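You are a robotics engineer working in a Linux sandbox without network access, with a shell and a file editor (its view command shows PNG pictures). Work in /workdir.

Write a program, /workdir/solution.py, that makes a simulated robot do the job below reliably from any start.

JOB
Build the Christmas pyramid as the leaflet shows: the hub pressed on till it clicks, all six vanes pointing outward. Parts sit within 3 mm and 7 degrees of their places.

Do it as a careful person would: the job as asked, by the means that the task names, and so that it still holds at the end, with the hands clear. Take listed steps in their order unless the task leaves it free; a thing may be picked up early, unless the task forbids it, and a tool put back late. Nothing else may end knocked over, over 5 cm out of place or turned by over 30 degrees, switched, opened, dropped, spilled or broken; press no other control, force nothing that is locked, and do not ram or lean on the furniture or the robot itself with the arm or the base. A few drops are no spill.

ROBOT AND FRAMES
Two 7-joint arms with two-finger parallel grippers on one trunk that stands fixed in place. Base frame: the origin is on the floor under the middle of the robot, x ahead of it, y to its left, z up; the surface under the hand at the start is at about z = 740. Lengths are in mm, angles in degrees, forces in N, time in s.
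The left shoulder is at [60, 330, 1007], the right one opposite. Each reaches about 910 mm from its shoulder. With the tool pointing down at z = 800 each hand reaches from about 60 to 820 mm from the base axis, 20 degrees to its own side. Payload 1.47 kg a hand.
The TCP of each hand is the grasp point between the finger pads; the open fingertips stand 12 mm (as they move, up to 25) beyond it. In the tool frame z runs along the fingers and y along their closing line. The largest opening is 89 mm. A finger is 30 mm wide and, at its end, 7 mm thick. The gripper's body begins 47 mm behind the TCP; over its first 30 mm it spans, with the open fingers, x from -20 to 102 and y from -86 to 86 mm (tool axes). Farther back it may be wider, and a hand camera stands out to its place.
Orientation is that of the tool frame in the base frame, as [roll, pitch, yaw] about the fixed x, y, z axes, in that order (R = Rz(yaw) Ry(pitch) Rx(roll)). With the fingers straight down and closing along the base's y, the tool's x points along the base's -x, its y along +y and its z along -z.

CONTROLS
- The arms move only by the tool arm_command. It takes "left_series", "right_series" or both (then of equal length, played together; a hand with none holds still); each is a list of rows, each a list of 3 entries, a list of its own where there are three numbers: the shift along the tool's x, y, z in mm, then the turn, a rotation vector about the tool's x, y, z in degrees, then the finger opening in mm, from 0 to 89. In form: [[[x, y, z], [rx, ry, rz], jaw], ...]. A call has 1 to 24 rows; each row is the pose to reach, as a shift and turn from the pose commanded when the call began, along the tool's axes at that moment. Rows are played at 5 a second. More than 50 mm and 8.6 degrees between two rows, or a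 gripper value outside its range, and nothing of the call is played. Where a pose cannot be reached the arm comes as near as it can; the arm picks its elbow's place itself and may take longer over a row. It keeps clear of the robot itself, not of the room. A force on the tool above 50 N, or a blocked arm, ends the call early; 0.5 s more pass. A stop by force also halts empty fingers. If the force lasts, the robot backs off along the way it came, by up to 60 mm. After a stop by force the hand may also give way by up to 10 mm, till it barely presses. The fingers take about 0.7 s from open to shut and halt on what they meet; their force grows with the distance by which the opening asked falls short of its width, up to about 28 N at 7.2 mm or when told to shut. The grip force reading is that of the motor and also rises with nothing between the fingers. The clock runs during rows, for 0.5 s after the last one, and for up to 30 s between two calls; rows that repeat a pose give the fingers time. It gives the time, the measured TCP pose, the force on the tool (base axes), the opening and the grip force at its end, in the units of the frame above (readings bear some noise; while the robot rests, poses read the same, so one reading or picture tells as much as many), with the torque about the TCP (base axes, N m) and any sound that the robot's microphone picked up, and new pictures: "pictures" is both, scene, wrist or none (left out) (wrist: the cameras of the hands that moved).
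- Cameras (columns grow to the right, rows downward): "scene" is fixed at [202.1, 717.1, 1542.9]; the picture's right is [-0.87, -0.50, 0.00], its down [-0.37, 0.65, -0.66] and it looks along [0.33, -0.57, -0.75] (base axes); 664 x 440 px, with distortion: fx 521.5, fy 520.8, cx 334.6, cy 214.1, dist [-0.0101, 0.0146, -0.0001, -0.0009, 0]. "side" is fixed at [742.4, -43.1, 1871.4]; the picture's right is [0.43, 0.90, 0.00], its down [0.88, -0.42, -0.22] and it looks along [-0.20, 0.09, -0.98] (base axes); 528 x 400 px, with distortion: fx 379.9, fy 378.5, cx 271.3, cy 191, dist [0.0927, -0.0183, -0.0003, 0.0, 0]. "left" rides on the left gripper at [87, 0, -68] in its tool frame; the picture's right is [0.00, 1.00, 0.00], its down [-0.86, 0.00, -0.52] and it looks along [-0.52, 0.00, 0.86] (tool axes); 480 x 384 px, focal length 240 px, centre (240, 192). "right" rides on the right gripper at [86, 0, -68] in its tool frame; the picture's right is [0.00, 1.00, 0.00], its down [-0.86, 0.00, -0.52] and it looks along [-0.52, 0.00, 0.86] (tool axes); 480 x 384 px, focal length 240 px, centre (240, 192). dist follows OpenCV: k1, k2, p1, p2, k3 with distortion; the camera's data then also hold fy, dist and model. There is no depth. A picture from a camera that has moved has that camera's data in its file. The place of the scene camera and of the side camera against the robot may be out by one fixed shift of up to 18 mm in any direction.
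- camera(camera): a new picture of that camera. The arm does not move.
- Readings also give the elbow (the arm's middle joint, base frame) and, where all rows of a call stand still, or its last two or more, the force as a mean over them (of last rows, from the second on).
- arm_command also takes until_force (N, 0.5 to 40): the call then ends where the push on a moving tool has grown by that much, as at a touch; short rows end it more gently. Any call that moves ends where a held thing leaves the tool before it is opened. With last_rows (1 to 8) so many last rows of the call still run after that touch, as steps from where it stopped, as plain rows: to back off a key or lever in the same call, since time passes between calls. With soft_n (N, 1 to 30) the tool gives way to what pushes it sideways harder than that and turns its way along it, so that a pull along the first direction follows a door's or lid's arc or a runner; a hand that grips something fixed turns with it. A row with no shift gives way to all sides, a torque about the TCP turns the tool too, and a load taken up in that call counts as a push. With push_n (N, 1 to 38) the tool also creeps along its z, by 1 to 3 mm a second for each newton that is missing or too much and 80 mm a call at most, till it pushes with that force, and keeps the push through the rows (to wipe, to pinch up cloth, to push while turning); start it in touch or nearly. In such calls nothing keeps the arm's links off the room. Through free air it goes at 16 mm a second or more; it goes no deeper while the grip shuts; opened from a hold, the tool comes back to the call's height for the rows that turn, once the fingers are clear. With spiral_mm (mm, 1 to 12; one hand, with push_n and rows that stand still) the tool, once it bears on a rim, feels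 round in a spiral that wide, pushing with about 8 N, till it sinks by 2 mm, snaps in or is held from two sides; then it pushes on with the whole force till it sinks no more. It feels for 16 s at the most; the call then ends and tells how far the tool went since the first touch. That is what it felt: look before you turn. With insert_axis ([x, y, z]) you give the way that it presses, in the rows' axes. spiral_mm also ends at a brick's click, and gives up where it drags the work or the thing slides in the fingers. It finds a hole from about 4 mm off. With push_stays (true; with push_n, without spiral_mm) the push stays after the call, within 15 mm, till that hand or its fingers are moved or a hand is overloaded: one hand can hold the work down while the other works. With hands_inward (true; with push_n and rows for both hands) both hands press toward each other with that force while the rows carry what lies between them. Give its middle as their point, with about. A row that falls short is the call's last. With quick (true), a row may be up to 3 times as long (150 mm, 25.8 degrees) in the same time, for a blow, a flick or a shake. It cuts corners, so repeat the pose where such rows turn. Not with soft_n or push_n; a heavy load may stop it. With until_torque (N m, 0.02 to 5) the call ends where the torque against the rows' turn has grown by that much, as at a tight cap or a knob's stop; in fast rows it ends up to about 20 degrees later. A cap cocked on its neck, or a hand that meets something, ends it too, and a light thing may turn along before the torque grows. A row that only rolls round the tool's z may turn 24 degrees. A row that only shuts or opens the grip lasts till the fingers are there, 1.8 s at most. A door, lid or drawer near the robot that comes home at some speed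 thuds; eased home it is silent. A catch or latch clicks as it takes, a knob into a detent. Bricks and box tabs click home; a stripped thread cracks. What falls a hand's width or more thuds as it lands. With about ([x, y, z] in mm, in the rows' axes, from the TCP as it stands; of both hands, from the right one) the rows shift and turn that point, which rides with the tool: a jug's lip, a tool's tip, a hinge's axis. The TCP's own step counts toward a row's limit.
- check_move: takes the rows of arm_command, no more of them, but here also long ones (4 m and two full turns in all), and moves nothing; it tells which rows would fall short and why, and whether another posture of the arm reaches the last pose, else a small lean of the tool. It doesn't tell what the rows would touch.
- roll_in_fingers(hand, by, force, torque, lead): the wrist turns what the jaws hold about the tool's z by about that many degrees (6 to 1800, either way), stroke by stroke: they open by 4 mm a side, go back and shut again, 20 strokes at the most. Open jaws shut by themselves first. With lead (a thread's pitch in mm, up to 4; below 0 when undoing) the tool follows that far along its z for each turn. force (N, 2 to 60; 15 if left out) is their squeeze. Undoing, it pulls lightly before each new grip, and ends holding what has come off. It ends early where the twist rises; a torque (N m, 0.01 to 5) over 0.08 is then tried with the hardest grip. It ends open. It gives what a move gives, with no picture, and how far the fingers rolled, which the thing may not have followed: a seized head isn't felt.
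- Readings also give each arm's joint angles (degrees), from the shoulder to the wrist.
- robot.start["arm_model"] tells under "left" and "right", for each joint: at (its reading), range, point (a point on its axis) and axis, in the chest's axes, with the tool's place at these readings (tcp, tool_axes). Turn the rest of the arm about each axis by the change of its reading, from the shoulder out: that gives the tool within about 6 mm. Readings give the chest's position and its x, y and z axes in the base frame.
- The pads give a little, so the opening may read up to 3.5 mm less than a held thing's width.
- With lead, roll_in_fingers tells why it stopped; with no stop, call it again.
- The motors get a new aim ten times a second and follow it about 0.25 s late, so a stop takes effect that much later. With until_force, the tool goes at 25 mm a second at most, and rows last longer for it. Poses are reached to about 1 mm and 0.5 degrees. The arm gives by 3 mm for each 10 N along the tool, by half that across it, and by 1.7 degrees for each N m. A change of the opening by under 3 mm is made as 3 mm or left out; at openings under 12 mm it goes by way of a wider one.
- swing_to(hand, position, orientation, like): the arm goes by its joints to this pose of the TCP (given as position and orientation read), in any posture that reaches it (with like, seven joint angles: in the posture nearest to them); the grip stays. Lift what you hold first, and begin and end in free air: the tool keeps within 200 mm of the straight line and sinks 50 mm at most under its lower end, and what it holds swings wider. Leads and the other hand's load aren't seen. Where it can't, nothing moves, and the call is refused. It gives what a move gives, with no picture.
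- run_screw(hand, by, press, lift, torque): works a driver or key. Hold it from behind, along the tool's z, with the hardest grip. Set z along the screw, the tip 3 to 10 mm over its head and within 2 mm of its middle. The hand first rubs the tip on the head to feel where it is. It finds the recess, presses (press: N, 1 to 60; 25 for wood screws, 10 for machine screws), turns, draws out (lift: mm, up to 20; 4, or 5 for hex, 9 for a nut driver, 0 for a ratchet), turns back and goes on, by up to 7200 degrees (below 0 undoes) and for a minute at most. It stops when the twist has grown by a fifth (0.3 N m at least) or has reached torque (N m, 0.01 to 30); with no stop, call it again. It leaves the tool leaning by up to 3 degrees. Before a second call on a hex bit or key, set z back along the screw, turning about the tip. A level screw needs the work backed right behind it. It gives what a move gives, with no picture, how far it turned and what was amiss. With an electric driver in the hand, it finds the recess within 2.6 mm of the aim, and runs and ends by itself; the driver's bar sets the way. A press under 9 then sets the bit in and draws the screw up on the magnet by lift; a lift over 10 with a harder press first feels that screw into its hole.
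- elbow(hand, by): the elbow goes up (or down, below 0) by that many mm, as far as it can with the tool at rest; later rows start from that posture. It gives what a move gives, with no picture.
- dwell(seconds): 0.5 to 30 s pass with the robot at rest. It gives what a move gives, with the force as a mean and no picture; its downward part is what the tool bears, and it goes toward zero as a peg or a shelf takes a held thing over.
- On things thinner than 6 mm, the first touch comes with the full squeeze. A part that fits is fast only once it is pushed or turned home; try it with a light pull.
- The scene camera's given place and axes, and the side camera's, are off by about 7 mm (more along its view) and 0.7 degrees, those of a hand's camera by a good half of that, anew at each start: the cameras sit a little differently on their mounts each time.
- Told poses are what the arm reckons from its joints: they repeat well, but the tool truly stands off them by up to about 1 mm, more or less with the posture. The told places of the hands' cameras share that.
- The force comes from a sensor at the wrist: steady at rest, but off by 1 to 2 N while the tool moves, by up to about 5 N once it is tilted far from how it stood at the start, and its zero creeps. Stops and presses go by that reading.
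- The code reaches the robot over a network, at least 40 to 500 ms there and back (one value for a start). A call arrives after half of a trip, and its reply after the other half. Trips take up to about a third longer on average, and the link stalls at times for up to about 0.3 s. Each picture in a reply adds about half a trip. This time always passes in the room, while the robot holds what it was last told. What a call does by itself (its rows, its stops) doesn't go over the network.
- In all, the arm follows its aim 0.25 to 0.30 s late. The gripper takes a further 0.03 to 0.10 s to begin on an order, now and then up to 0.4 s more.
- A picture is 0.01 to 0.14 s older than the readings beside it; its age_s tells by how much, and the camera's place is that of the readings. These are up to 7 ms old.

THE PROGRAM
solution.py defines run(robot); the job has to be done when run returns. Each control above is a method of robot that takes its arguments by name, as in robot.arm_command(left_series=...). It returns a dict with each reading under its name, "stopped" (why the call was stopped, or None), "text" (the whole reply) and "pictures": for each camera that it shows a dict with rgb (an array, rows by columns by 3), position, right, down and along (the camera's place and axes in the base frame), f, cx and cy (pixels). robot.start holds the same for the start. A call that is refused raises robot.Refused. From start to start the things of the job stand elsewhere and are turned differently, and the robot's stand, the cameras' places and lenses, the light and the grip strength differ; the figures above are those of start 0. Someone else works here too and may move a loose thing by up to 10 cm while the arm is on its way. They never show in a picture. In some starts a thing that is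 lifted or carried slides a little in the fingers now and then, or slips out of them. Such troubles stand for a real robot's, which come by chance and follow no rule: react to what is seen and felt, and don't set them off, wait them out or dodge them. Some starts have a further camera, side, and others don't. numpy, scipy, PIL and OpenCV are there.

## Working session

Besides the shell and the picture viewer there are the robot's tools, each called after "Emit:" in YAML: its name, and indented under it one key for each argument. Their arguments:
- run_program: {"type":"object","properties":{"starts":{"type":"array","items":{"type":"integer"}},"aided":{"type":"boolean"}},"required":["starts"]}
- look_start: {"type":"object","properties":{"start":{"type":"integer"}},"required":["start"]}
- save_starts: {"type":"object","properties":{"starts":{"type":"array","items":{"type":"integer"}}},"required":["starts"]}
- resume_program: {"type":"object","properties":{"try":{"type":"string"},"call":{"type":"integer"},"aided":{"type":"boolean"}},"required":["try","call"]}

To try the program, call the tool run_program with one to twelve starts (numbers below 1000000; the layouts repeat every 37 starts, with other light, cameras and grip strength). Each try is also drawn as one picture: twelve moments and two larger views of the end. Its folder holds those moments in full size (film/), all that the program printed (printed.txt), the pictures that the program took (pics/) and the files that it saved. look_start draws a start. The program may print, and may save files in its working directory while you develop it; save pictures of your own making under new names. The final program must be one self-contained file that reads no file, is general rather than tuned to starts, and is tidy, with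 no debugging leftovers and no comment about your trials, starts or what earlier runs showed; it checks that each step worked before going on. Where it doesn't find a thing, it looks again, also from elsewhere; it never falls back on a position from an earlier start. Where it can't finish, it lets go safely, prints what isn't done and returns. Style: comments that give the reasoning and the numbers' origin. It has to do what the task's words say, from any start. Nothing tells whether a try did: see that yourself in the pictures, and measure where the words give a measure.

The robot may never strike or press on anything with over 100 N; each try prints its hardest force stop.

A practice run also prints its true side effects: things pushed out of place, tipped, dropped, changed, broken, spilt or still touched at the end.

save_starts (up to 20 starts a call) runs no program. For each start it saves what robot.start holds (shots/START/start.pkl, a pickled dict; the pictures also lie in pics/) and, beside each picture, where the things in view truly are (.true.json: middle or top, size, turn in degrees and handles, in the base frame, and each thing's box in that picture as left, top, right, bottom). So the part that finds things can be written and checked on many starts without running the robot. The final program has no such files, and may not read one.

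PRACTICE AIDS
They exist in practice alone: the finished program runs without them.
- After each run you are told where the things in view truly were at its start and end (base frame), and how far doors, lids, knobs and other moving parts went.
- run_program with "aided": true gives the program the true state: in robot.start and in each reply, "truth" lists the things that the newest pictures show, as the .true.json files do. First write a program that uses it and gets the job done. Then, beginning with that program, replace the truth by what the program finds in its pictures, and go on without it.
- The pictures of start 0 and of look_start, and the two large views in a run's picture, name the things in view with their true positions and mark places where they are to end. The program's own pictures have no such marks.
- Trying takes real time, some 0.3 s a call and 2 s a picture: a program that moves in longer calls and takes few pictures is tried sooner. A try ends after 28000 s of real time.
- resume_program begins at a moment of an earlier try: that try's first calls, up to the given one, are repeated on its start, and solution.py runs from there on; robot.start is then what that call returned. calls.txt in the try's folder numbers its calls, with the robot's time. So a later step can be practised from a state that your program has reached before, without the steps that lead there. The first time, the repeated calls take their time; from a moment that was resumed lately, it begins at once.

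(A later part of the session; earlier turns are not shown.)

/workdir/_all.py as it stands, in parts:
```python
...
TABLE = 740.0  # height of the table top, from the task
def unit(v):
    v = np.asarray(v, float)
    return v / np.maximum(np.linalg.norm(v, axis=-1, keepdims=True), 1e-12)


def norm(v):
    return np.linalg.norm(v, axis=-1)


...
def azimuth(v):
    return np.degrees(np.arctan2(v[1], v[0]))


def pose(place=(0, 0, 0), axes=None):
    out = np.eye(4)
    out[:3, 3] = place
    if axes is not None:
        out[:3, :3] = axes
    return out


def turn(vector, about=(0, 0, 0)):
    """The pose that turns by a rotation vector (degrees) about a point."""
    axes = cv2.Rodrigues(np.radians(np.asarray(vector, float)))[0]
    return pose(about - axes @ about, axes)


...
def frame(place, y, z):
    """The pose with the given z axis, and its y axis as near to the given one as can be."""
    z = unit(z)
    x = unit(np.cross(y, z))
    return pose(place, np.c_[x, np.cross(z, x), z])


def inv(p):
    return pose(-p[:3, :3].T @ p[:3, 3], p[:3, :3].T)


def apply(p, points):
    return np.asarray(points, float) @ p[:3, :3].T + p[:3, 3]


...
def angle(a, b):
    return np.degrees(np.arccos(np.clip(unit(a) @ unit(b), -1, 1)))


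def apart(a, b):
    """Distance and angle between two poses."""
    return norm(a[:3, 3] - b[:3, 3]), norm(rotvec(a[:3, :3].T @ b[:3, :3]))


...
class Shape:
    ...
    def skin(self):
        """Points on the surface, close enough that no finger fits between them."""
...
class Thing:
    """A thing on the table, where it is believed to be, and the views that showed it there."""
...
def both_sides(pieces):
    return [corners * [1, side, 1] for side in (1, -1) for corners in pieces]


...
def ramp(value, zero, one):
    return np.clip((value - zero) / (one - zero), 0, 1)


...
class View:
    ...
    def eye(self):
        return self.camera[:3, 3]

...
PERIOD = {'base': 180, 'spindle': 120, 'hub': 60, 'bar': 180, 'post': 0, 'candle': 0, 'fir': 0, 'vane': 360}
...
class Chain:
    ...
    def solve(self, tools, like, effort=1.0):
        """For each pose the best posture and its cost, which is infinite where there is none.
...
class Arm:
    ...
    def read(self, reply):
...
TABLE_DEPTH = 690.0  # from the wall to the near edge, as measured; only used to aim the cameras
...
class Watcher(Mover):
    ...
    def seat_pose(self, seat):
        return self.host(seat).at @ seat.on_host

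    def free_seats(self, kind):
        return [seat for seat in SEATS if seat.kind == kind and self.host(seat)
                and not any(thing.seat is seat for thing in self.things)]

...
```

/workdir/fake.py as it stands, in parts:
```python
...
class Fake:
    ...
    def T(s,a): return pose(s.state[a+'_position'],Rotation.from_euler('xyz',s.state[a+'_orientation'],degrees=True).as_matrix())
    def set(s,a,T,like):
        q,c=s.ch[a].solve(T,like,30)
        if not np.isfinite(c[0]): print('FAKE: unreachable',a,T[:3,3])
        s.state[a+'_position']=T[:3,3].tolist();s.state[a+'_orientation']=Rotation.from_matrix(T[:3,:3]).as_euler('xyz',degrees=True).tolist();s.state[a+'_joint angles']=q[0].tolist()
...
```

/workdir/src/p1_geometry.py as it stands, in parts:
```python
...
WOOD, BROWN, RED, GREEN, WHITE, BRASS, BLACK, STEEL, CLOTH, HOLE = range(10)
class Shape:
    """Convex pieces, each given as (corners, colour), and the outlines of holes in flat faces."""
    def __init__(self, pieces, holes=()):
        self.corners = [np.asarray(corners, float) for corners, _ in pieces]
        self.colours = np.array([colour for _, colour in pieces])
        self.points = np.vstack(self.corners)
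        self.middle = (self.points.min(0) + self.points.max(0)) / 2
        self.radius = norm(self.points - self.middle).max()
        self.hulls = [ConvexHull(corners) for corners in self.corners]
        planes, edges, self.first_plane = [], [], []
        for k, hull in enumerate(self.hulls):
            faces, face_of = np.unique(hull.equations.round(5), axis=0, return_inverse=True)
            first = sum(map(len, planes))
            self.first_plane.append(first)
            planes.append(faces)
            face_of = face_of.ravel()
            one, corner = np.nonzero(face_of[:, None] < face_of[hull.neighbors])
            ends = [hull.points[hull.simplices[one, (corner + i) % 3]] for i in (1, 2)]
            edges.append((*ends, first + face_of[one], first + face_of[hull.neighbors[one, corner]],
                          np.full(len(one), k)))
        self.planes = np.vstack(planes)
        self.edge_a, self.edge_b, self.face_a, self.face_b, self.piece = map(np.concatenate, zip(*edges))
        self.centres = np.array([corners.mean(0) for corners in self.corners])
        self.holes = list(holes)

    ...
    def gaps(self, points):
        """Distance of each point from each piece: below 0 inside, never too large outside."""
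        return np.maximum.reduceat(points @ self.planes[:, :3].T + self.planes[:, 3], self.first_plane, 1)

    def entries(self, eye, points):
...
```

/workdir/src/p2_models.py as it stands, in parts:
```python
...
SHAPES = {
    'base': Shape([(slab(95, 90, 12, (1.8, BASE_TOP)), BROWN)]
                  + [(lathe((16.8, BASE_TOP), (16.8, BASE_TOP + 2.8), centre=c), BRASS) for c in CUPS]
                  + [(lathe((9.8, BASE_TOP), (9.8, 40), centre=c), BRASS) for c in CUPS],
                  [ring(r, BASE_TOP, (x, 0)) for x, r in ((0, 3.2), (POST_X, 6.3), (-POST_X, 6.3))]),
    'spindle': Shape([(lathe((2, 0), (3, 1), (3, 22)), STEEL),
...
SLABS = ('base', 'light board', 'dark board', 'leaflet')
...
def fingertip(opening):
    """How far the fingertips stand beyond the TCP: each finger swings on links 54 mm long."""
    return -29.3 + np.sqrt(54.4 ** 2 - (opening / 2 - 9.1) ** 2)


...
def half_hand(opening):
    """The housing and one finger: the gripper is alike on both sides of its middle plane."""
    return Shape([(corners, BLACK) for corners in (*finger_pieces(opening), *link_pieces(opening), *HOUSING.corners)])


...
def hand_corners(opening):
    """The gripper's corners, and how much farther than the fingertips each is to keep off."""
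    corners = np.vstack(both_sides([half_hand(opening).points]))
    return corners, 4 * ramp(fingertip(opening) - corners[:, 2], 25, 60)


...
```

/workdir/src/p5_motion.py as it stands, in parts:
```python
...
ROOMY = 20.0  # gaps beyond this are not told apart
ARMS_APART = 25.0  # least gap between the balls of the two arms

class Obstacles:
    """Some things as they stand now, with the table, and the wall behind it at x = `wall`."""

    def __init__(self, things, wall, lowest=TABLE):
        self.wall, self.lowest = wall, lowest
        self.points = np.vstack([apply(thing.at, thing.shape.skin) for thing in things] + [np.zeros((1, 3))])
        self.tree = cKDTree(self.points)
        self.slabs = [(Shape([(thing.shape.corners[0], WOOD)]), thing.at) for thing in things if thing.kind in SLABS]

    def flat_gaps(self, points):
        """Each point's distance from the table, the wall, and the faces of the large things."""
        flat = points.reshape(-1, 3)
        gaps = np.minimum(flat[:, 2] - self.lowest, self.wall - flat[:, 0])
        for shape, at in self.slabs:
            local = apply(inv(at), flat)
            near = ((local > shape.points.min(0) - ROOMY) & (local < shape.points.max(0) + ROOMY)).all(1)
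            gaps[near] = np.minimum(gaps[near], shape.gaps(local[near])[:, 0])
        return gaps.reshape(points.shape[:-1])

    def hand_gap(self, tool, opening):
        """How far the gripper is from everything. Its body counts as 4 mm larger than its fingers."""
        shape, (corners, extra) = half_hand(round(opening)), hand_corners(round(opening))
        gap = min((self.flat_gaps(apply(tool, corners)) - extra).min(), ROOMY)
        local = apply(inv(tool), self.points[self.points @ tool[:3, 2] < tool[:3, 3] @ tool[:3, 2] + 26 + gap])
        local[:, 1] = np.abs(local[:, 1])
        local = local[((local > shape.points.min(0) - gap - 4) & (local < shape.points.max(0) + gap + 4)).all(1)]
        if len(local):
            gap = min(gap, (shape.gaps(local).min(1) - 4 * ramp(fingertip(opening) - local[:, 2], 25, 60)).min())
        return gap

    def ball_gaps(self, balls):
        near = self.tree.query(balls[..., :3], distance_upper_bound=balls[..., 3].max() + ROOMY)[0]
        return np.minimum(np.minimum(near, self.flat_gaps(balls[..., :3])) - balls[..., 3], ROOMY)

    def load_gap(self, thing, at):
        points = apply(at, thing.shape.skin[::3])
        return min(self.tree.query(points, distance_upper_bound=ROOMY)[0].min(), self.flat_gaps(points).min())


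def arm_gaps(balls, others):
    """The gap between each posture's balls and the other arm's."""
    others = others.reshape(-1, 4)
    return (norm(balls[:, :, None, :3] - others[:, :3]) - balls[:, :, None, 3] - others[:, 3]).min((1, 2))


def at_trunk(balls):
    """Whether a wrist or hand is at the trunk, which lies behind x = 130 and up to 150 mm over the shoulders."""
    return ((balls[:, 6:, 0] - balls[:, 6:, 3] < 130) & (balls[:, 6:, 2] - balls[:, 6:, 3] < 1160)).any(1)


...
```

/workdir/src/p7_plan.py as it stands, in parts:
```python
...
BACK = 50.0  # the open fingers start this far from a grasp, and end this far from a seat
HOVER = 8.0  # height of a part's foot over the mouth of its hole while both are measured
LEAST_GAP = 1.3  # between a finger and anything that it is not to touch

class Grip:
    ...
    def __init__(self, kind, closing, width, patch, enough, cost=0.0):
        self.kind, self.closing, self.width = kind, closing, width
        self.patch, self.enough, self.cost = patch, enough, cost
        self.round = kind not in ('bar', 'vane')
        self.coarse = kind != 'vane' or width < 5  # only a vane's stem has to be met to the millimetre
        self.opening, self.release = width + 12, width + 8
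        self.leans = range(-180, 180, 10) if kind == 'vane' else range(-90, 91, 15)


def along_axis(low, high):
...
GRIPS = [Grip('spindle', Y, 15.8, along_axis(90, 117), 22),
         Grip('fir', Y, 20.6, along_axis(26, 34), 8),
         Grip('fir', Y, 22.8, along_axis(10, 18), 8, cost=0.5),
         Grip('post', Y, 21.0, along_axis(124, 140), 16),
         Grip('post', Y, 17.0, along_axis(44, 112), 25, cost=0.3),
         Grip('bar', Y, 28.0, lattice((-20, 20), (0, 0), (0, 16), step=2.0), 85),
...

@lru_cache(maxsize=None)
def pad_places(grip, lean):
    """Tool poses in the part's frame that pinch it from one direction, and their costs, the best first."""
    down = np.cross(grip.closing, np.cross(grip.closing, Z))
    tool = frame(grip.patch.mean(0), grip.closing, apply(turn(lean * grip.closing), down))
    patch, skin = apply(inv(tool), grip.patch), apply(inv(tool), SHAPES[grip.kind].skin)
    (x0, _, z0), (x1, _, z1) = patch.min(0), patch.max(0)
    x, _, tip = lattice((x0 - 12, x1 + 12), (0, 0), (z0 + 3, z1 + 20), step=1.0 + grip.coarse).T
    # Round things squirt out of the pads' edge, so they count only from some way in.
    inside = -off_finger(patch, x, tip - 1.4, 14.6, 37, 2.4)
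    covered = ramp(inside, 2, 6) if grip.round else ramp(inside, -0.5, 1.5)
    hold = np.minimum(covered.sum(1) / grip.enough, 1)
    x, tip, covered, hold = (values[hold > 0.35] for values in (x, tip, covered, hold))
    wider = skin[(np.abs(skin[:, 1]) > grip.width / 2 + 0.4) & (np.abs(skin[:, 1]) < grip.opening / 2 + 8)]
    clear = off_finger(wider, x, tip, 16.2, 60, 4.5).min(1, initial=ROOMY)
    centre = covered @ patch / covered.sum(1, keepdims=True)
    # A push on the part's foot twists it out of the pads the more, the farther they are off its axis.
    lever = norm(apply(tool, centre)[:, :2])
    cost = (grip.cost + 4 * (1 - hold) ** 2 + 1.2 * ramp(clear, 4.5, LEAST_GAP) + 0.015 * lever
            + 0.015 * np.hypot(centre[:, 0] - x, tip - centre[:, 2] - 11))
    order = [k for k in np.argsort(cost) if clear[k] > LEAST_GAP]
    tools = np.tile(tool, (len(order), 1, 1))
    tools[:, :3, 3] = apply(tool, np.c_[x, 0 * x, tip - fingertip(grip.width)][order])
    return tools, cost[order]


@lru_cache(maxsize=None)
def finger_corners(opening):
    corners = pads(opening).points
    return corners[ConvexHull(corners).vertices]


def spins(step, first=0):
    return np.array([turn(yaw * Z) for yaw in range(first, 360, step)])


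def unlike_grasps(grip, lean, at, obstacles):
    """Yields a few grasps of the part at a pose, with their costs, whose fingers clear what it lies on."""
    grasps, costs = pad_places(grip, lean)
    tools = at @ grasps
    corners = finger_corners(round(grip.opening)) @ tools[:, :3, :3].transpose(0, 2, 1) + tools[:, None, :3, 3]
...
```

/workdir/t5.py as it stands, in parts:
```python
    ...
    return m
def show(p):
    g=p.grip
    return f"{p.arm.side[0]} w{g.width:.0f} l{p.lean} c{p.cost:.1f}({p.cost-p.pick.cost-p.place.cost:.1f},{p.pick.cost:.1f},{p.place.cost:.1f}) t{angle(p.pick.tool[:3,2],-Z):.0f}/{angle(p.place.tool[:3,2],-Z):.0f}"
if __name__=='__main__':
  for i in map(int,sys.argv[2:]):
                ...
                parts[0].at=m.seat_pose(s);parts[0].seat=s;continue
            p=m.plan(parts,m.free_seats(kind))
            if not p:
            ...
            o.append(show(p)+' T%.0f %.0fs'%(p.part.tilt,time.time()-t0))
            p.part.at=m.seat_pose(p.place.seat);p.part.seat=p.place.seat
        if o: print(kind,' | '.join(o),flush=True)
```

```bash
cd /workdir; python - <<'E'
s=open('src/p7_plan.py').read()
s=s[:s.index("def spins(step")]
s=s.replace("LEAST_GAP = 1.3","STAND_OFF = 130.0  # from there the two hands approach each other in a straight line\nHANDOVER_COST = 1.5\nLEAST_GAP = 1.3")
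s=s.replace("""        self.leans = range(-180, 180, 10) if kind == 'vane' else range(-90, 91, 15)
""","""        self.leans = range(-180, 180, 10) if kind == 'vane' else range(-90, 91, 15)
        self.yaws = range(0, PERIOD[kind], 15) if self.round and PERIOD[kind] else (0,)
""")
s+='''@lru_cache(maxsize=None)
def spins(kind):
    """The turns about its axis that leave a part the same."""
    return np.array([turn(yaw * Z) for yaw in range(0, 360, PERIOD[kind] or 15)])


def unlike_grasps(grip, lean, at=None, obstacles=None):
    """Yields a few grasps from one direction, with their costs; the fingers clear what the part lies on."""
    grasps, costs = pad_places(grip, lean)
    left = np.ones(len(grasps), bool)
    if obstacles:
        tools = at @ grasps
        corners = finger_corners(round(grip.opening)) @ tools[:, :3, :3].transpose(0, 2, 1) + tools[:, None, :3, 3]
        left = corners[..., 2].min(1) > TABLE + LEAST_GAP
        left[left] = obstacles.flat_gaps(corners[left]).min(1) > LEAST_GAP
    for spacing in (3, 4, 5, 6, 8, 10, 12, 12):
        if left.any():
            k = left.argmax()
            left &= norm(grasps[:, :3, 3] - grasps[k, :3, 3]) > spacing
            yield grasps[k], costs[k]


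def hands_gap(tool, opening, other, other_opening, detail=half_hand):
    """The gap between two grippers; with `pads` for the detail, between their fingers only."""
    points = apply(inv(tool) @ other, np.vstack(both_sides([coarse_skin(detail(round(other_opening)))])))
    points[:, 1] = np.abs(points[:, 1])
    shape = detail(round(opening))
    near = ((points > shape.points.min(0) - ROOMY) & (points < shape.points.max(0) + ROOMY)).all(1)
    return shape.gaps(points[near]).min(initial=ROOMY)


@lru_cache(maxsize=None)
def coarse_skin(shape):
    return np.vstack([shape.points, shape.skin[::4 if shape.radius < 120 else 1]])


class End:
    """One end of a carry: the part's pose and the tool's, in a seat or else where it is picked up."""

    def __init__(self, at, seat, tool, joints, cost):
        self.at, self.seat, self.tool, self.joints, self.cost = at, seat, tool, joints, cost
        self.rise = 45.0 + (seat.depth if seat else 5)  # from there up the part may be swung
        self.way_out = -tool[:3, 2]  # of the open fingers
        self.postures, self.hopeless = None, False

    @property
    def ready(self):
        return pose(BACK * self.way_out) @ self.tool

    @property
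    def top(self):
        return pose(self.rise * Z) @ self.tool


def reach(arm, spots, grasps, effort=0.3):
    """For each (pose, seat) spot and its grasp, the end that the arm makes of it, or None."""
    tools = np.array([at for at, _ in spots]) @ grasps
    down = np.flatnonzero(tools[:, 2, 2] < [0.3 if seat else -0.15 for _, seat in spots])
    ends = [None] * len(spots)
    for k, joints, cost in zip(down, *arm.chain.solve(tools[down], arm.joints, effort)):
        at, seat = spots[k]
        if np.isfinite(cost):
            if seat:
                # The hand's own camera should have the part's foot in its picture, and near.
                foot = apply(inv(tools[k] @ arm.mount.at), at[:3, 3])
                cost += 1.2 * ramp(abs(np.degrees(np.arctan2(foot[1], foot[2])) + 3), 28, 38) + norm(foot) / 400
            ends[k] = End(at, seat, tools[k], joints, cost + 0.5 * (1 + tools[k, 2, 2]))
    return ends


class Hold:
    """One arm's grasp of a part, and the best of the ends that it has in mind, worked out when asked for.

    Holds from the same direction share their `rough` ends, so a hopeless one is tried only once.
    """

    def __init__(self, arm, part, grip, lean, grasp, weakness, rough, obstacles, effort=0.3):
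        self.arm, self.part, self.grip, self.lean, self.grasp = arm, part, grip, lean, grasp
        self.weakness, self.rough, self.obstacles, self.effort = weakness, rough, obstacles, effort
        self.least = min((end.cost for end in rough), default=np.inf)

    @cached_property
    def end(self):
        rough, best = [end for end in self.rough if not end.hopeless], None
        ends = reach(self.arm, [(end.at, end.seat) for end in rough], self.grasp, self.effort) if rough else []
        for end, like in sorted(((end, like) for end, like in zip(ends, rough) if end), key=lambda pair: pair[0].cost):
            if best and best.cost < end.cost + 0.2:
                break
            end.cost += self.tightness(end)
            like.hopeless = end.hopeless
            if end.cost < (best.cost if best else np.inf):
                best = end
        return best

    @property
    def cost(self):
        return self.end.cost if self.end else np.inf

    def tightness(self, end):
        """The cost of the gaps on the ways into and out of an end; infinite if one is too small."""
        def gap(things, way, distances, opening):
            smallest = ROOMY
            for distance in distances:
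                if smallest > LEAST_GAP:
                    smallest = min(smallest, things.hand_gap(pose(way * distance) @ end.tool, opening))
            return smallest

        obstacles, grip, chain = self.obstacles, self.grip, self.arm.chain
        opening = grip.release if end.seat else grip.opening
        # Fingers may come near the table; in a seat they need room for the corrections too.
        least = gap(obstacles, Z, (0,), opening) - 0.5 * bool(end.seat)
        end.hopeless = least < -9 or obstacles.ball_gaps(chain.balls(end.joints)[:, :-6]).min() < -12
        if least < LEAST_GAP or end.hopeless:
            return np.inf
        least = min(least if end.seat else ROOMY, gap(obstacles, Z, (4, 14, 28, end.rise), grip.width))
        if least < LEAST_GAP:
            return np.inf
        own = Obstacles([Thing(self.part.kind, end.at)], np.inf, -np.inf)
        ways = [end.way_out, unit(end.way_out + Z), Z][:3 if end.way_out[2] < 0.95 else 1]
        gaps = [min(gap(obstacles, way, (4, 12, 25, BACK), opening), 3 * gap(own, way, (0, 8, 16, 30), opening) - 2)
                for way in ways]
        end.way_out = ways[np.argmax(np.minimum(gaps, 6))]
        least = min(least, max(gaps))
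        end.postures = straight_postures(chain, [end.tool, end.ready, end.top], end.joints)
        if least < LEAST_GAP or end.postures is None:
            return np.inf
        balls = chain.balls(end.postures)
        if obstacles.ball_gaps(balls[:, :-6]).min() < 0 or at_trunk(balls).any():
            return np.inf
        buried = not end.seat and obstacles.load_gap(self.part, pose(18 * Z) @ end.at) < 1.5
        return 1.5 * ramp(least, 7, LEAST_GAP) + 2 * buried


def straight_postures(chain, tools, like):
    """Postures for poses near one another, if they are so alike that rows lead from one to the next."""
    postures, costs = chain.solve(tools, like, effort=10)
    return postures if np.isfinite(costs).all() and np.abs(postures - postures[0]).max() < 38 else None


class Plan:
    """A hold that picks the part up and one that places it; they meet if they are of different arms."""

    def __init__(self, cost, pick, place, meeting=None):
        self.cost, self.pick, self.place, self.meeting = cost, pick, place, meeting


class Meeting:
    """Where a part changes hands: the taker's grasp, and each arm's tool poses and postures, near and far."""

    def __init__(self, grasp, tools, postures):
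        self.grasp, self.tools, self.postures = grasp, tools, postures


class Planner(Watcher):
    """Searches parts, grasps and arms for the carry that is firmest and has the most room."""

    def directions(self, part, arm, poses, seat, only=None, effort=0.3):
        """For each direction of grasp (grip, lean, yaw), the ends that the arm reaches among the poses."""
        keys = [(grip, lean, yaw) for grip in GRIPS if grip.kind == part.kind for lean in grip.leans for yaw in grip.yaws
                if only in (None, (grip, lean)) and len(pad_places(grip, lean)[0])]
        grasps = np.repeat([turn(yaw * Z) @ pad_places(grip, lean)[0][0] for grip, lean, yaw in keys], len(poses), 0)
        ends = reach(arm, [(at, seat) for at in poses] * len(keys), grasps, effort)
        found = {key: list(filter(None, ends[k * len(poses):][:len(poses)])) for k, key in enumerate(keys)}
        return {key: rough for key, rough in found.items() if rough}

    def picks(self, part, like=None):
        """All holds that may pick the part up; or just those `like` one for which the arm stands ready."""
        at, obstacles, holds = part.at, self.obstacles(part).around(part.middle), []
        effort = 8 if like else 0.3
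        if not PERIOD[part.kind]:
            # A round part may be given any turn; with a level y, it can be pinched where it lies.
            at = frame(at[:3, 3], np.cross(at[:3, 2], Z if part.tilt > 3 else at[:3, 3] * (1, 1, 0)), at[:3, 2])
        for arm in [like.arm] if like else self.arms:
            for (grip, lean, yaw), rough in self.directions(
                    part, arm, at @ spins(part.kind), None, like and (like.grip, like.lean), effort).items():
                roomiest = max(rough, key=lambda end: apply(end.tool, finger_corners(round(grip.opening)))[:, 2].min())
                holds += [Hold(arm, part, grip, lean, turn(yaw * Z) @ grasp, weakness, rough, obstacles, effort)
                          for grasp, weakness in unlike_grasps(grip, lean, roomiest.at @ turn(yaw * Z), obstacles)]
        return holds

    def places(self, part, seat, arms):
        """All holds that may put such a part into the seat."""
        at = self.seat_pose(seat)
        obstacles = self.obstacles(part).around(at[:3, 3])
        return [Hold(arm, part, grip, lean, turn(yaw * Z) @ grasp, weakness, rough, obstacles)
                for arm in arms for (grip, lean, yaw), rough in self.directions(part, arm, at @ spins(part.kind), seat).items()
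                for grasp, weakness in unlike_grasps(grip, lean)]

    def place_with(self, hold, seats, obstacles=None):
        """The hold with the same arm and grasp that puts the part into one of the seats."""
        spots = [(at, seat) for seat in seats for at in self.seat_pose(seat) @ spins(hold.part.kind)]
        obstacles = obstacles or self.obstacles(hold.part).around(spots[0][0][:3, 3])
        return Hold(hold.arm, hold.part, hold.grip, hold.lean, hold.grasp, hold.weakness,
                    list(filter(None, reach(hold.arm, spots, hold.grasp))), obstacles)

    def direct_plan(self, picks, places):
        """The best plan in which one arm does it all."""
        def direction(hold):
            return hold.arm, hold.grip, hold.lean, round(azimuth(hold.grasp[:3, 1]))

        like, best = {direction(place): place for place in places}, None
        pairs = [(pick, like[direction(pick)]) for pick in picks if direction(pick) in like]
        for pick, other in sorted(pairs, key=lambda pair: pair[0].weakness + pair[0].least + pair[1].least):
            most = best.cost if best else np.inf
            if pick.weakness + pick.least + other.least > most - 0.3:  # the last tenths are not worth their search
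                break
            place = Hold(pick.arm, pick.part, pick.grip, pick.lean, pick.grasp, pick.weakness, other.rough, other.obstacles)
            if pick.weakness + pick.cost + place.least < most and pick.weakness + pick.cost + place.cost < most:
                best = Plan(pick.weakness + pick.cost + place.cost, pick, place)
        return best

    def handover_plan(self, picks, places, most=np.inf):
        """The best plan that costs less than `most` in which one arm picks the part up and the other places it."""
        bounds = [np.array([hold.weakness + hold.least for hold in holds]) for holds in (picks, places)]
        costs = np.add.outer(*bounds) + HANDOVER_COST
        costs[np.equal.outer([pick.arm.side for pick in picks], [place.arm.side for place in places])] = np.inf
        checked, tries = set(), 0
        while costs.size and costs.min() < most and tries < 4000:
            i, j = np.unravel_index(costs.argmin(), costs.shape)
            pick, place = picks[i], places[j]
            if pick not in checked:
                checked.add(pick)
                costs[i] += pick.cost - pick.least
            elif place not in checked:
                checked.add(place)
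                costs[:, j] += place.cost - place.least
            else:
                meeting = self.meeting(pick, place)
                if meeting:
                    return Plan(costs[i, j], pick, place, meeting)
                costs[i, j], tries = np.inf, tries + 1
        return None

    def meeting(self, giver, taker):
        """Finds how the two hands fit on the part together, and where both arms can then be."""
        def gap(grasp, back, detail):
            return min(hands_gap(giver.grasp, giver.grip.width, grasp @ pose(-back * Z), taker.grip.opening, detail),
                       hands_gap(giver.grasp @ pose(-back * Z), giver.grip.release, grasp, taker.grip.width, detail))

        grasps = spins(giver.part.kind)[::1 if PERIOD[giver.part.kind] else 2] @ taker.grasp
        # Hands that point at each other are farthest apart.
        for grasp in sorted(grasps, key=lambda grasp: grasp[:3, 2] @ giver.grasp[:3, 2])[:7]:
            if gap(grasp, 0, pads) > 3.5 and all(gap(grasp, back, half_hand) > 3.5 + 0.1 * back for back in (0, 15, 40)):
                meeting = self.meeting_place(giver, taker, grasp)
                if meeting:
                    return meeting
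        return None

    def meeting_place(self, giver, taker, grasp):
        """Over the table, and low, so that a part that is lost does not fall far."""
        axes = Rotation.random(600, random_state=0).as_matrix()
        axes = axes[((axes @ giver.grasp[:3, 2]) @ (0, np.sign(giver.arm.chain.shoulder[1]), 0) < 0.2)
                    & ((axes @ giver.grasp[:3, 2])[:, 2] < 0.1) & ((axes @ grasp[:3, 2])[:, 2] < 0.1)][:80]
        x = max(self.table[1, 0] - TABLE_DEPTH + 110, 450)
        poses = np.array([pose((x, y, z), a) for a in axes for y in (-130, 130) for z in (TABLE + 200, TABLE + 320)]).reshape(-1, 4, 4)
        arms, grasps, obstacles = (giver.arm, taker.arm), (giver.grasp, grasp), self.obstacles(giver.part)
        solved = [arm.chain.solve(poses @ own, arm.joints, 0.3) for arm, own in zip(arms, grasps)]
        costs = solved[0][1] + solved[1][1] + (poses[:, 2, 3] - TABLE) / 300
        for k in np.argsort(costs)[:min(np.isfinite(costs).sum(), 40)]:
            tools = [poses[k] @ own @ np.array([np.eye(4), pose(-STAND_OFF * Z)]) for own in grasps]
            postures = [straight_postures(arm.chain, own, joints[k]) for arm, own, (joints, _) in zip(arms, tools, solved)]
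            if any(own is None for own in postures):
                continue
            one, two = balls = [arm.chain.balls(own) for arm, own in zip(arms, postures)]
            apart_by = min(arm_gaps(one[:, :-6], two).min(), arm_gaps(two[:, :-6], one).min(),
                           arm_gaps(one[1:], two[:1])[0] - 5, arm_gaps(two[1:], one[:1])[0] - 5)
            if apart_by > ARMS_APART and all(obstacles.ball_gaps(own).min() > 15 and not at_trunk(own).any() for own in balls):
                return Meeting(grasp, tools, postures)
        return None

    def plan(self, parts, seats):
        """The best plan for the first of the seats that can be filled with one of the parts, or None."""
        picks = [hold for part in parts for hold in self.picks(part)]
        for seat in seats if picks else ():
            places = self.places(parts[0], seat, self.arms)
            direct = self.direct_plan(picks, places)
            plan = self.handover_plan(picks, places, direct.cost if direct else np.inf) or direct
            if plan:
                return plan
        return None
'''
open('src/p7_plan.py','w').write(s)
s=open('src/p5_motion.py').read()
s=s.replace('''    def flat_gaps(self, points):''','''    def around(self, point):
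        """Leaves the gripper's checks to the points within its length of a place, which is quicker."""
        self.points = self.points[norm(self.points - point) < 290]
        return self

    def flat_gaps(self, points):''')
open('src/p5_motion.py','w').write(s)
s=open('t5.py').read()
s=s.replace(s[s.index('def show'):s.index("if __name__")],'''def sh(h): return f"{h.arm.side[0]}w{h.grip.width:.0f}l{h.lean}t{angle(h.end.tool[:3,2],-Z):.0f}({h.weakness:.1f},{h.cost:.1f})"
def show(p):
    return f"{p.cost:.1f} "+(sh(p.pick)+'=>' if p.meeting else '')+sh(p.place)
''')
s=s.replace("p=m.plan(parts,m.free_seats(kind))","p=m.plan(parts,sorted(m.free_seats(kind),key=lambda s:-m.seat_pose(s)[0,3]))").replace("p.part.","p.pick.part.").replace("p.place.seat","p.place.end.seat")
open('t5.py','w').write(s)
E
export OMP_NUM_THREADS=1 OPENBLAS_NUM_THREADS=1; (timeout 500 python t5.py all 1 > /tmp/b.txt 2>&1 &); timeout 500 python t5.py all 0 2>&1 | tail -20; sleep 30; tail /tmp/b.txt
```

```text
== 0 [608.  76.]
spindle 1.0 lw16l-30t30(0.1,0.7) T0 5s
fir 2.2 lw21l-15t15(0.7,1.4) T1 24s | 2.0 lw21l-30t30(0.7,1.1) T0 13s | 5.7 lw23l-90t4(0.6,1.6)=>rw21l-45t45(0.8,1.3) T94 9s
post 0.9 lw21l0t0(0.1,0.7) T0 1s | 0.9 lw21l-15t15(0.0,0.8) T0 0s
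bar 0.9 lw28l0t0(0.1,0.5) T1 0s
candle 0.9 lw14l-15t15(0.1,0.7) T0 1s | 1.3 rw14l45t45(0.0,0.9) T0 12s | 0.8 lw14l-15t15(0.1,0.6) T0 1s | 0.8 lw14l-15t15(0.1,0.6) T0 1s
hub 1.0 lw64l0t0(0.0,0.5) T0 1s
vane 1.8 lw9l10t10(0.2,1.0) T43 6s | 2.1 rw9l40t40(0.1,1.8) T45 3s | 4.2 rw9l90t10(0.4,0.5)=>lw2l-10t56(0.9,1.0) T84 17s | 4.0 rw9l-90t90(0.6,2.3) T87 6s | 4.3 rw2l-180t38(1.0,0.6)=>lw9l0t0(0.2,1.0) T87 13s | 4.8 rw2l170t43(1.1,0.6)=>lw6l10t10(0.3,1.3) T86 4s
== 1 [717. -41.]
spindle 1.5 lw16l-45t45(0.0,1.0) T0 1s
fir 4.3 lw21l75t75(0.8,2.6) T0 18s | 1.9 lw21l-30t30(0.7,1.1) T0 8s | 2.6 lw21l15t15(0.7,1.7) T0 3s
post 1.0 lw21l15t15(0.0,0.8) T0 1s | 1.1 lw21l30t30(0.0,0.9) T0 0s
bar 2.0 rw28l-30t30(0.5,0.6) T0 1s
candle 1.7 rw14l60t60(0.0,1.2) T0 15s | 0.8 lw14l-15t15(0.1,0.6) T0 13s | 0.9 lw14l-15t15(0.1,0.7) T0 8s | NONE 3s [668. 271. 781.] t0 y0.0
hub 0.7 rw64l15t15(0.0,0.5) T0 0s
vane 1.2 rw6l20t20(0.1,0.9) T1 8s | 3.5 rw9l90t90(0.2,2.7) T87 4s | 4.1 rw9l90t8(0.4,0.5)=>lw2l-10t56(0.9,0.9) T86 4s | 4.6 rw6l50t50(0.3,2.5) T37 4s | NONE 0s [873. -43. 751.] t86 y-1.0 [ 913. -380.  753.] t87 y-1.0 | NONE 0s [ 913. -380.  753.] t87 y-1.0
```

```bash
cd /workdir; export OMP_NUM_THREADS=1 OPENBLAS_NUM_THREADS=1; timeout 500 python -m cProfile -o /tmp/p.prof t5.py firvane 0 | cut -c1-100; python -c "
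import pstats;pstats.Stats('/tmp/p.prof').sort_stats('cumtime').print_stats(32)" | grep -v '^$' | cut -c1-140 | tail -33
```

```text
== 0 [608.  76.]
fir 2.2 lw21l-15t15(0.7,1.4) T1 44s | 2.0 lw21l-30t30(0.7,1.1) T0 19s | 5.7 lw23l-90t4(0.6,1.6)=>rw2
vane 1.8 lw9l10t10(0.2,1.0) T43 11s | 2.1 rw9l40t40(0.1,1.8) T45 3s | 4.2 rw9l90t10(0.4,0.5)=>lw2l-1
   ncalls  tottime  percall  cumtime  percall filename:lineno(function)
    399/1    0.007    0.000  135.755  135.755 {built-in method builtins.exec}
        1    0.020    0.020  135.755  135.755 t5.py:1(<module>)
        9    0.002    0.000  134.795   14.977 /workdir/_all.py:1860(plan)
     3117    0.020    0.000  108.425    0.035 /workdir/_all.py:1684(cost)
     2758    0.098    0.000  108.352    0.039 /workdir/_all.py:1671(end)
     5937    0.342    0.000   99.376    0.017 /workdir/_all.py:1688(tightness)
    15378    0.486    0.000   81.005    0.005 /workdir/_all.py:1690(gap)
    42740   16.734    0.000   80.045    0.002 /workdir/_all.py:1098(hand_gap)
        9    0.016    0.002   66.316    7.368 /workdir/_all.py:1785(direct_plan)
        9    0.197    0.022   50.120    5.569 /workdir/_all.py:1801(handover_plan)
   198298   18.868    0.000   41.075    0.000 /workdir/_all.py:146(gaps)
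   198298   22.207    0.000   22.207    0.000 {method 'reduceat' of 'numpy.ufunc' objects}
     4587    0.564    0.000   17.421    0.004 /workdir/_all.py:961(solve)
       27    0.090    0.003   16.739    0.620 /workdir/_all.py:1755(picks)
     4599    3.843    0.001   16.153    0.004 /workdir/_all.py:917(postures)
  1017897   15.828    0.000   15.828    0.000 {method 'reduce' of 'numpy.ufunc' objects}
    52803    4.086    0.000   12.315    0.000 /workdir/_all.py:1088(flat_gaps)
     2585    0.366    0.000   11.203    0.004 /workdir/_all.py:1644(reach)
       72    0.240    0.003   10.779    0.150 /workdir/_all.py:1746(directions)
      242    0.482    0.002    7.938    0.033 /workdir/_all.py:1558(pad_places)
   260753    7.526    0.000    7.628    0.000 /workdir/_all.py:77(apply)
   367078    0.345    0.000    6.961    0.000 {method 'min' of 'numpy.ndarray' objects}
   202098    0.193    0.000    6.756    0.000 {method 'all' of 'numpy.ndarray' objects}
     1992    0.040    0.000    6.625    0.003 /workdir/_all.py:1723(straight_postures)
     6680    0.750    0.000    6.491    0.001 /workdir/_all.py:978(balls)
      484    6.195    0.013    6.195    0.013 /workdir/_all.py:1551(off_finger)
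    19366    1.400    0.000    4.877    0.000 /workdir/_all.py:1596(unlike_grasps)
    18400    0.489    0.000    3.654    0.000 /workdir/_all.py:900(angles)
```

```bash
cd /workdir; python - <<'E'
s=open('src/p1_geometry.py').read()
s=s.replace('''        return np.maximum.reduceat(points @ self.planes[:, :3].T + self.planes[:, 3], self.first_plane, 1)
''','''        heights = self.planes[:, :3] @ points.T + self.planes[:, 3:]
        return np.transpose([piece.max(0) for piece in np.split(heights, self.first_plane[1:])])

    def near(self, at, columns, reach, mirrored=False):
        """Those of the points (given as columns) within reach of the shape's box at a pose, in its frame."""
        local = at[:3, :3].T @ columns - (at[:3, 3] @ at[:3, :3])[:, None]
        if mirrored:
            local[1] = np.abs(local[1])
        keep = True
        for row, low, high in zip(local, *self.bounds):
            keep = keep & (row > low - reach) & (row < high + reach)
        return local[:, keep].T, keep
''')
s=s.replace('''        self.middle = (self.points.min(0) + self.points.max(0)) / 2
''','''        self.bounds = np.array([self.points.min(0), self.points.max(0)])
        self.middle = self.bounds.mean(0)
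''')
open('src/p1_geometry.py','w').write(s)
s=open('src/p5_motion.py').read()
a=s.index("class Obstacles");b=s.index("def arm_gaps")
s=s[:a]+'''class Obstacles:
    """Some things as they stand now, with the table, and the wall behind it at x = `wall`."""

    def __init__(self, things, wall, lowest=TABLE):
        self.wall, self.lowest = wall, lowest
        self.points = np.vstack([apply(thing.at, thing.shape.skin) for thing in things] + [np.zeros((1, 3))])
        self.columns = self.points.T.copy()
        self.slabs = [(bare_slab(thing.kind), thing.at) for thing in things if thing.kind in SLABS]

    @cached_property
    def tree(self):
        return cKDTree(self.points)

    def around(self, point):
        """Leaves the gripper's checks to the points within its length of a place, which is quicker."""
        self.columns = self.points[norm(self.points - point) < 290].T.copy()
        return self

    def flat_gaps(self, points):
        """Each point's distance from the table, the wall, and the faces of the large things."""
        columns = points.reshape(-1, 3).T
        gaps = np.minimum(columns[2] - self.lowest, self.wall - columns[0])
        for shape, at in self.slabs:
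            local, near = shape.near(at, columns, ROOMY)
            if len(local):
                gaps[near] = np.minimum(gaps[near], shape.gaps(local)[:, 0])
        return gaps.reshape(points.shape[:-1])

    def hand_gap(self, tool, opening, enough=ROOMY):
        """How far the gripper is from everything. Its body counts as 4 mm larger than its fingers."""
        shape, (corners, extra) = half_hand(round(opening)), hand_corners(round(opening))
        gap = min((self.flat_gaps(apply(tool, corners)) - extra).min(), enough)
        local = shape.near(tool, self.columns, gap + 4, mirrored=True)[0]
        if len(local):
            gap = min(gap, (shape.gaps(local).min(1) - 4 * ramp(fingertip(opening) - local[:, 2], 25, 60)).min())
        return gap

    def ball_gaps(self, balls):
        near = self.tree.query(balls[..., :3], distance_upper_bound=balls[..., 3].max() + ROOMY)[0]
        return np.minimum(np.minimum(near, self.flat_gaps(balls[..., :3])) - balls[..., 3], ROOMY)

    def load_gap(self, thing, at):
        points = apply(at, thing.shape.skin[::3])
        return min(self.tree.query(points, distance_upper_bound=ROOMY)[0].min(), self.flat_gaps(points).min())


@lru_cache(maxsize=None)
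def bare_slab(kind):
    return Shape([(SHAPES[kind].corners[0], WOOD)])


'''+s[b:]
open('src/p5_motion.py','w').write(s)
s=open('src/p7_plan.py').read()
s=s.replace("""            smallest = ROOMY
            for distance in distances:
                if smallest > LEAST_GAP:
                    smallest = min(smallest, things.hand_gap(pose(way * distance) @ end.tool, opening))
""","""            smallest = 8
            for distance in distances:
                if smallest > LEAST_GAP:
                    smallest = things.hand_gap(pose(way * distance) @ end.tool, opening, smallest)
""")
s=s.replace("""        ways = [end.way_out, unit(end.way_out + Z), Z][:3 if end.way_out[2] < 0.95 else 1]
        gaps = [min(gap(obstacles, way, (4, 12, 25, BACK), opening), 3 * gap(own, way, (0, 8, 16, 30), opening) - 2)
                for way in ways]
        end.way_out = ways[np.argmax(np.minimum(gaps, 6))]
        least = min(least, max(gaps))
        end.postures = straight_postures(chain, [end.tool, end.ready, end.top], end.joints)
        if least < LEAST_GAP or end.postures is None:
            return np.inf
""","""        room = -np.inf
        for way in (end.way_out, unit(end.way_out + Z), Z):
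            if room < min(least, 4):
                more = min(gap(obstacles, way, (4, 12, 25, BACK), opening), 3 * gap(own, way, (0, 10, 25), opening) - 2)
                if more > room + 0.5:
                    room, end.way_out = more, way
        least = min(least, room)
        if least > LEAST_GAP:
            end.postures = straight_postures(chain, [end.tool, end.ready, end.top], end.joints)
        if end.postures is None:
            return np.inf
""")
a=s.index("        like, best = {direction(place)");b=s.index("    def handover_plan")
s=s[:a]+'''        like, best, patience = {direction(place): place for place in places}, None, 0
        same = {(place.arm, place.grasp.tobytes()): place for place in places}
        pairs = [(pick, like[direction(pick)]) for pick in picks if direction(pick) in like]
        for pick, other in sorted(pairs, key=lambda pair: pair[0].weakness + pair[0].least + pair[1].least):
            # The longer the search goes on after a first plan, the more a better one has to promise.
            most = best.cost - pick.weakness if best else np.inf
            if pick.least + other.least > most - 0.2 - 0.01 * patience:
                break
            place = same.setdefault((pick.arm, pick.grasp.tobytes()), Hold(
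                pick.arm, pick.part, pick.grip, pick.lean, pick.grasp, pick.weakness, other.rough, other.obstacles))
            if pick.least + place.cost < most and pick.cost + place.cost < most:
                best = Plan(pick.weakness + pick.cost + place.cost, pick, place)
            patience += bool(best)
        return best

'''+s[b:]
s=s.replace("""    points = apply(inv(tool) @ other, np.vstack(both_sides([coarse_skin(detail(round(other_opening)))])))
    points[:, 1] = np.abs(points[:, 1])
    shape = detail(round(opening))
    near = ((points > shape.points.min(0) - ROOMY) & (points < shape.points.max(0) + ROOMY)).all(1)
    return shape.gaps(points[near]).min(initial=ROOMY)
""","""    shape = detail(round(opening))
    local = shape.near(inv(other) @ tool, coarse_skin(detail(round(other_opening))), 10, mirrored=True)[0]
    return shape.gaps(local).min(initial=10)
""")
s=s.replace("""    return np.vstack([shape.points, shape.skin[::4 if shape.radius < 120 else 1]])
""","""    return np.vstack(both_sides([shape.points, shape.skin[::5]])).T.copy()
""")
open('src/p7_plan.py','w').write(s)
s=open('src/p2_models.py').read()
s=s.replace("""    corners = np.vstack(both_sides([half_hand(opening).points]))
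""","""    corners = np.unique(np.vstack(both_sides([half_hand(opening).points])), axis=0)
""")
open('src/p2_models.py','w').write(s)
E
export OMP_NUM_THREADS=1 OPENBLAS_NUM_THREADS=1; timeout 500 python -m cProfile -o /tmp/p.prof t5.py firvane 0 | cut -c1-300; python -c "
import pstats;pstats.Stats('/tmp/p.prof').sort_stats('cumtime').print_stats('_all',16)" | grep -v '^$' | cut -c1-100 | tail -16
```

```text
== 0 [608.  76.]
fir 2.2 lw21l-15t15(0.7,1.4) T1 5s | 2.0 lw21l-30t30(0.7,1.1) T0 3s | 5.7 lw23l-90t4(0.6,1.6)=>rw21l-45t45(0.8,1.3) T94 11s
vane 1.8 lw9l10t10(0.2,1.0) T43 8s | 2.1 rw9l40t40(0.1,1.8) T45 1s | 4.2 rw9l90t10(0.4,0.5)=>lw2l-10t56(0.9,1.0) T84 11s | 4.0 rw9l-90t90(0.6,2.3) T87 5s | 4.4 rw2l-180t40(1.2,0.5)=>lw9l0t0(0.2,1.0) T86 9s | 4.9 rw2l-180t38(1.0,0.8)=>lw6l10t10(0.3,1.3) T87 7s
        9    0.003    0.000   58.834    6.537 /workdir/_all.py:1884(plan)
     3377    0.019    0.000   37.255    0.011 /workdir/_all.py:1701(cost)
     3129    0.072    0.000   37.192    0.012 /workdir/_all.py:1688(end)
        9    0.186    0.021   31.074    3.453 /workdir/_all.py:1825(handover_plan)
     5402    0.146    0.000   29.017    0.005 /workdir/_all.py:1705(tightness)
     9255    0.179    0.000   18.549    0.002 /workdir/_all.py:1707(gap)
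    19135    0.513    0.000   18.180    0.001 /workdir/_all.py:1114(hand_gap)
        9    0.020    0.002   13.747    1.527 /workdir/_all.py:1805(direct_plan)
     4009    0.411    0.000   13.187    0.003 /workdir/_all.py:973(solve)
       27    0.070    0.003   12.676    0.469 /workdir/_all.py:1775(picks)
     4021    2.873    0.001   12.295    0.003 /workdir/_all.py:929(postures)
    23206    6.522    0.000   10.686    0.000 /workdir/_all.py:147(gaps)
     2903    0.330    0.000   10.218    0.004 /workdir/_all.py:1661(reach)
       72    0.199    0.003    9.422    0.131 /workdir/_all.py:1766(directions)
   112779    7.308    0.000    7.308    0.000 /workdir/_all.py:152(near)
      242    0.397    0.002    6.862    0.028 /workdir/_all.py:1577(pad_places)
```

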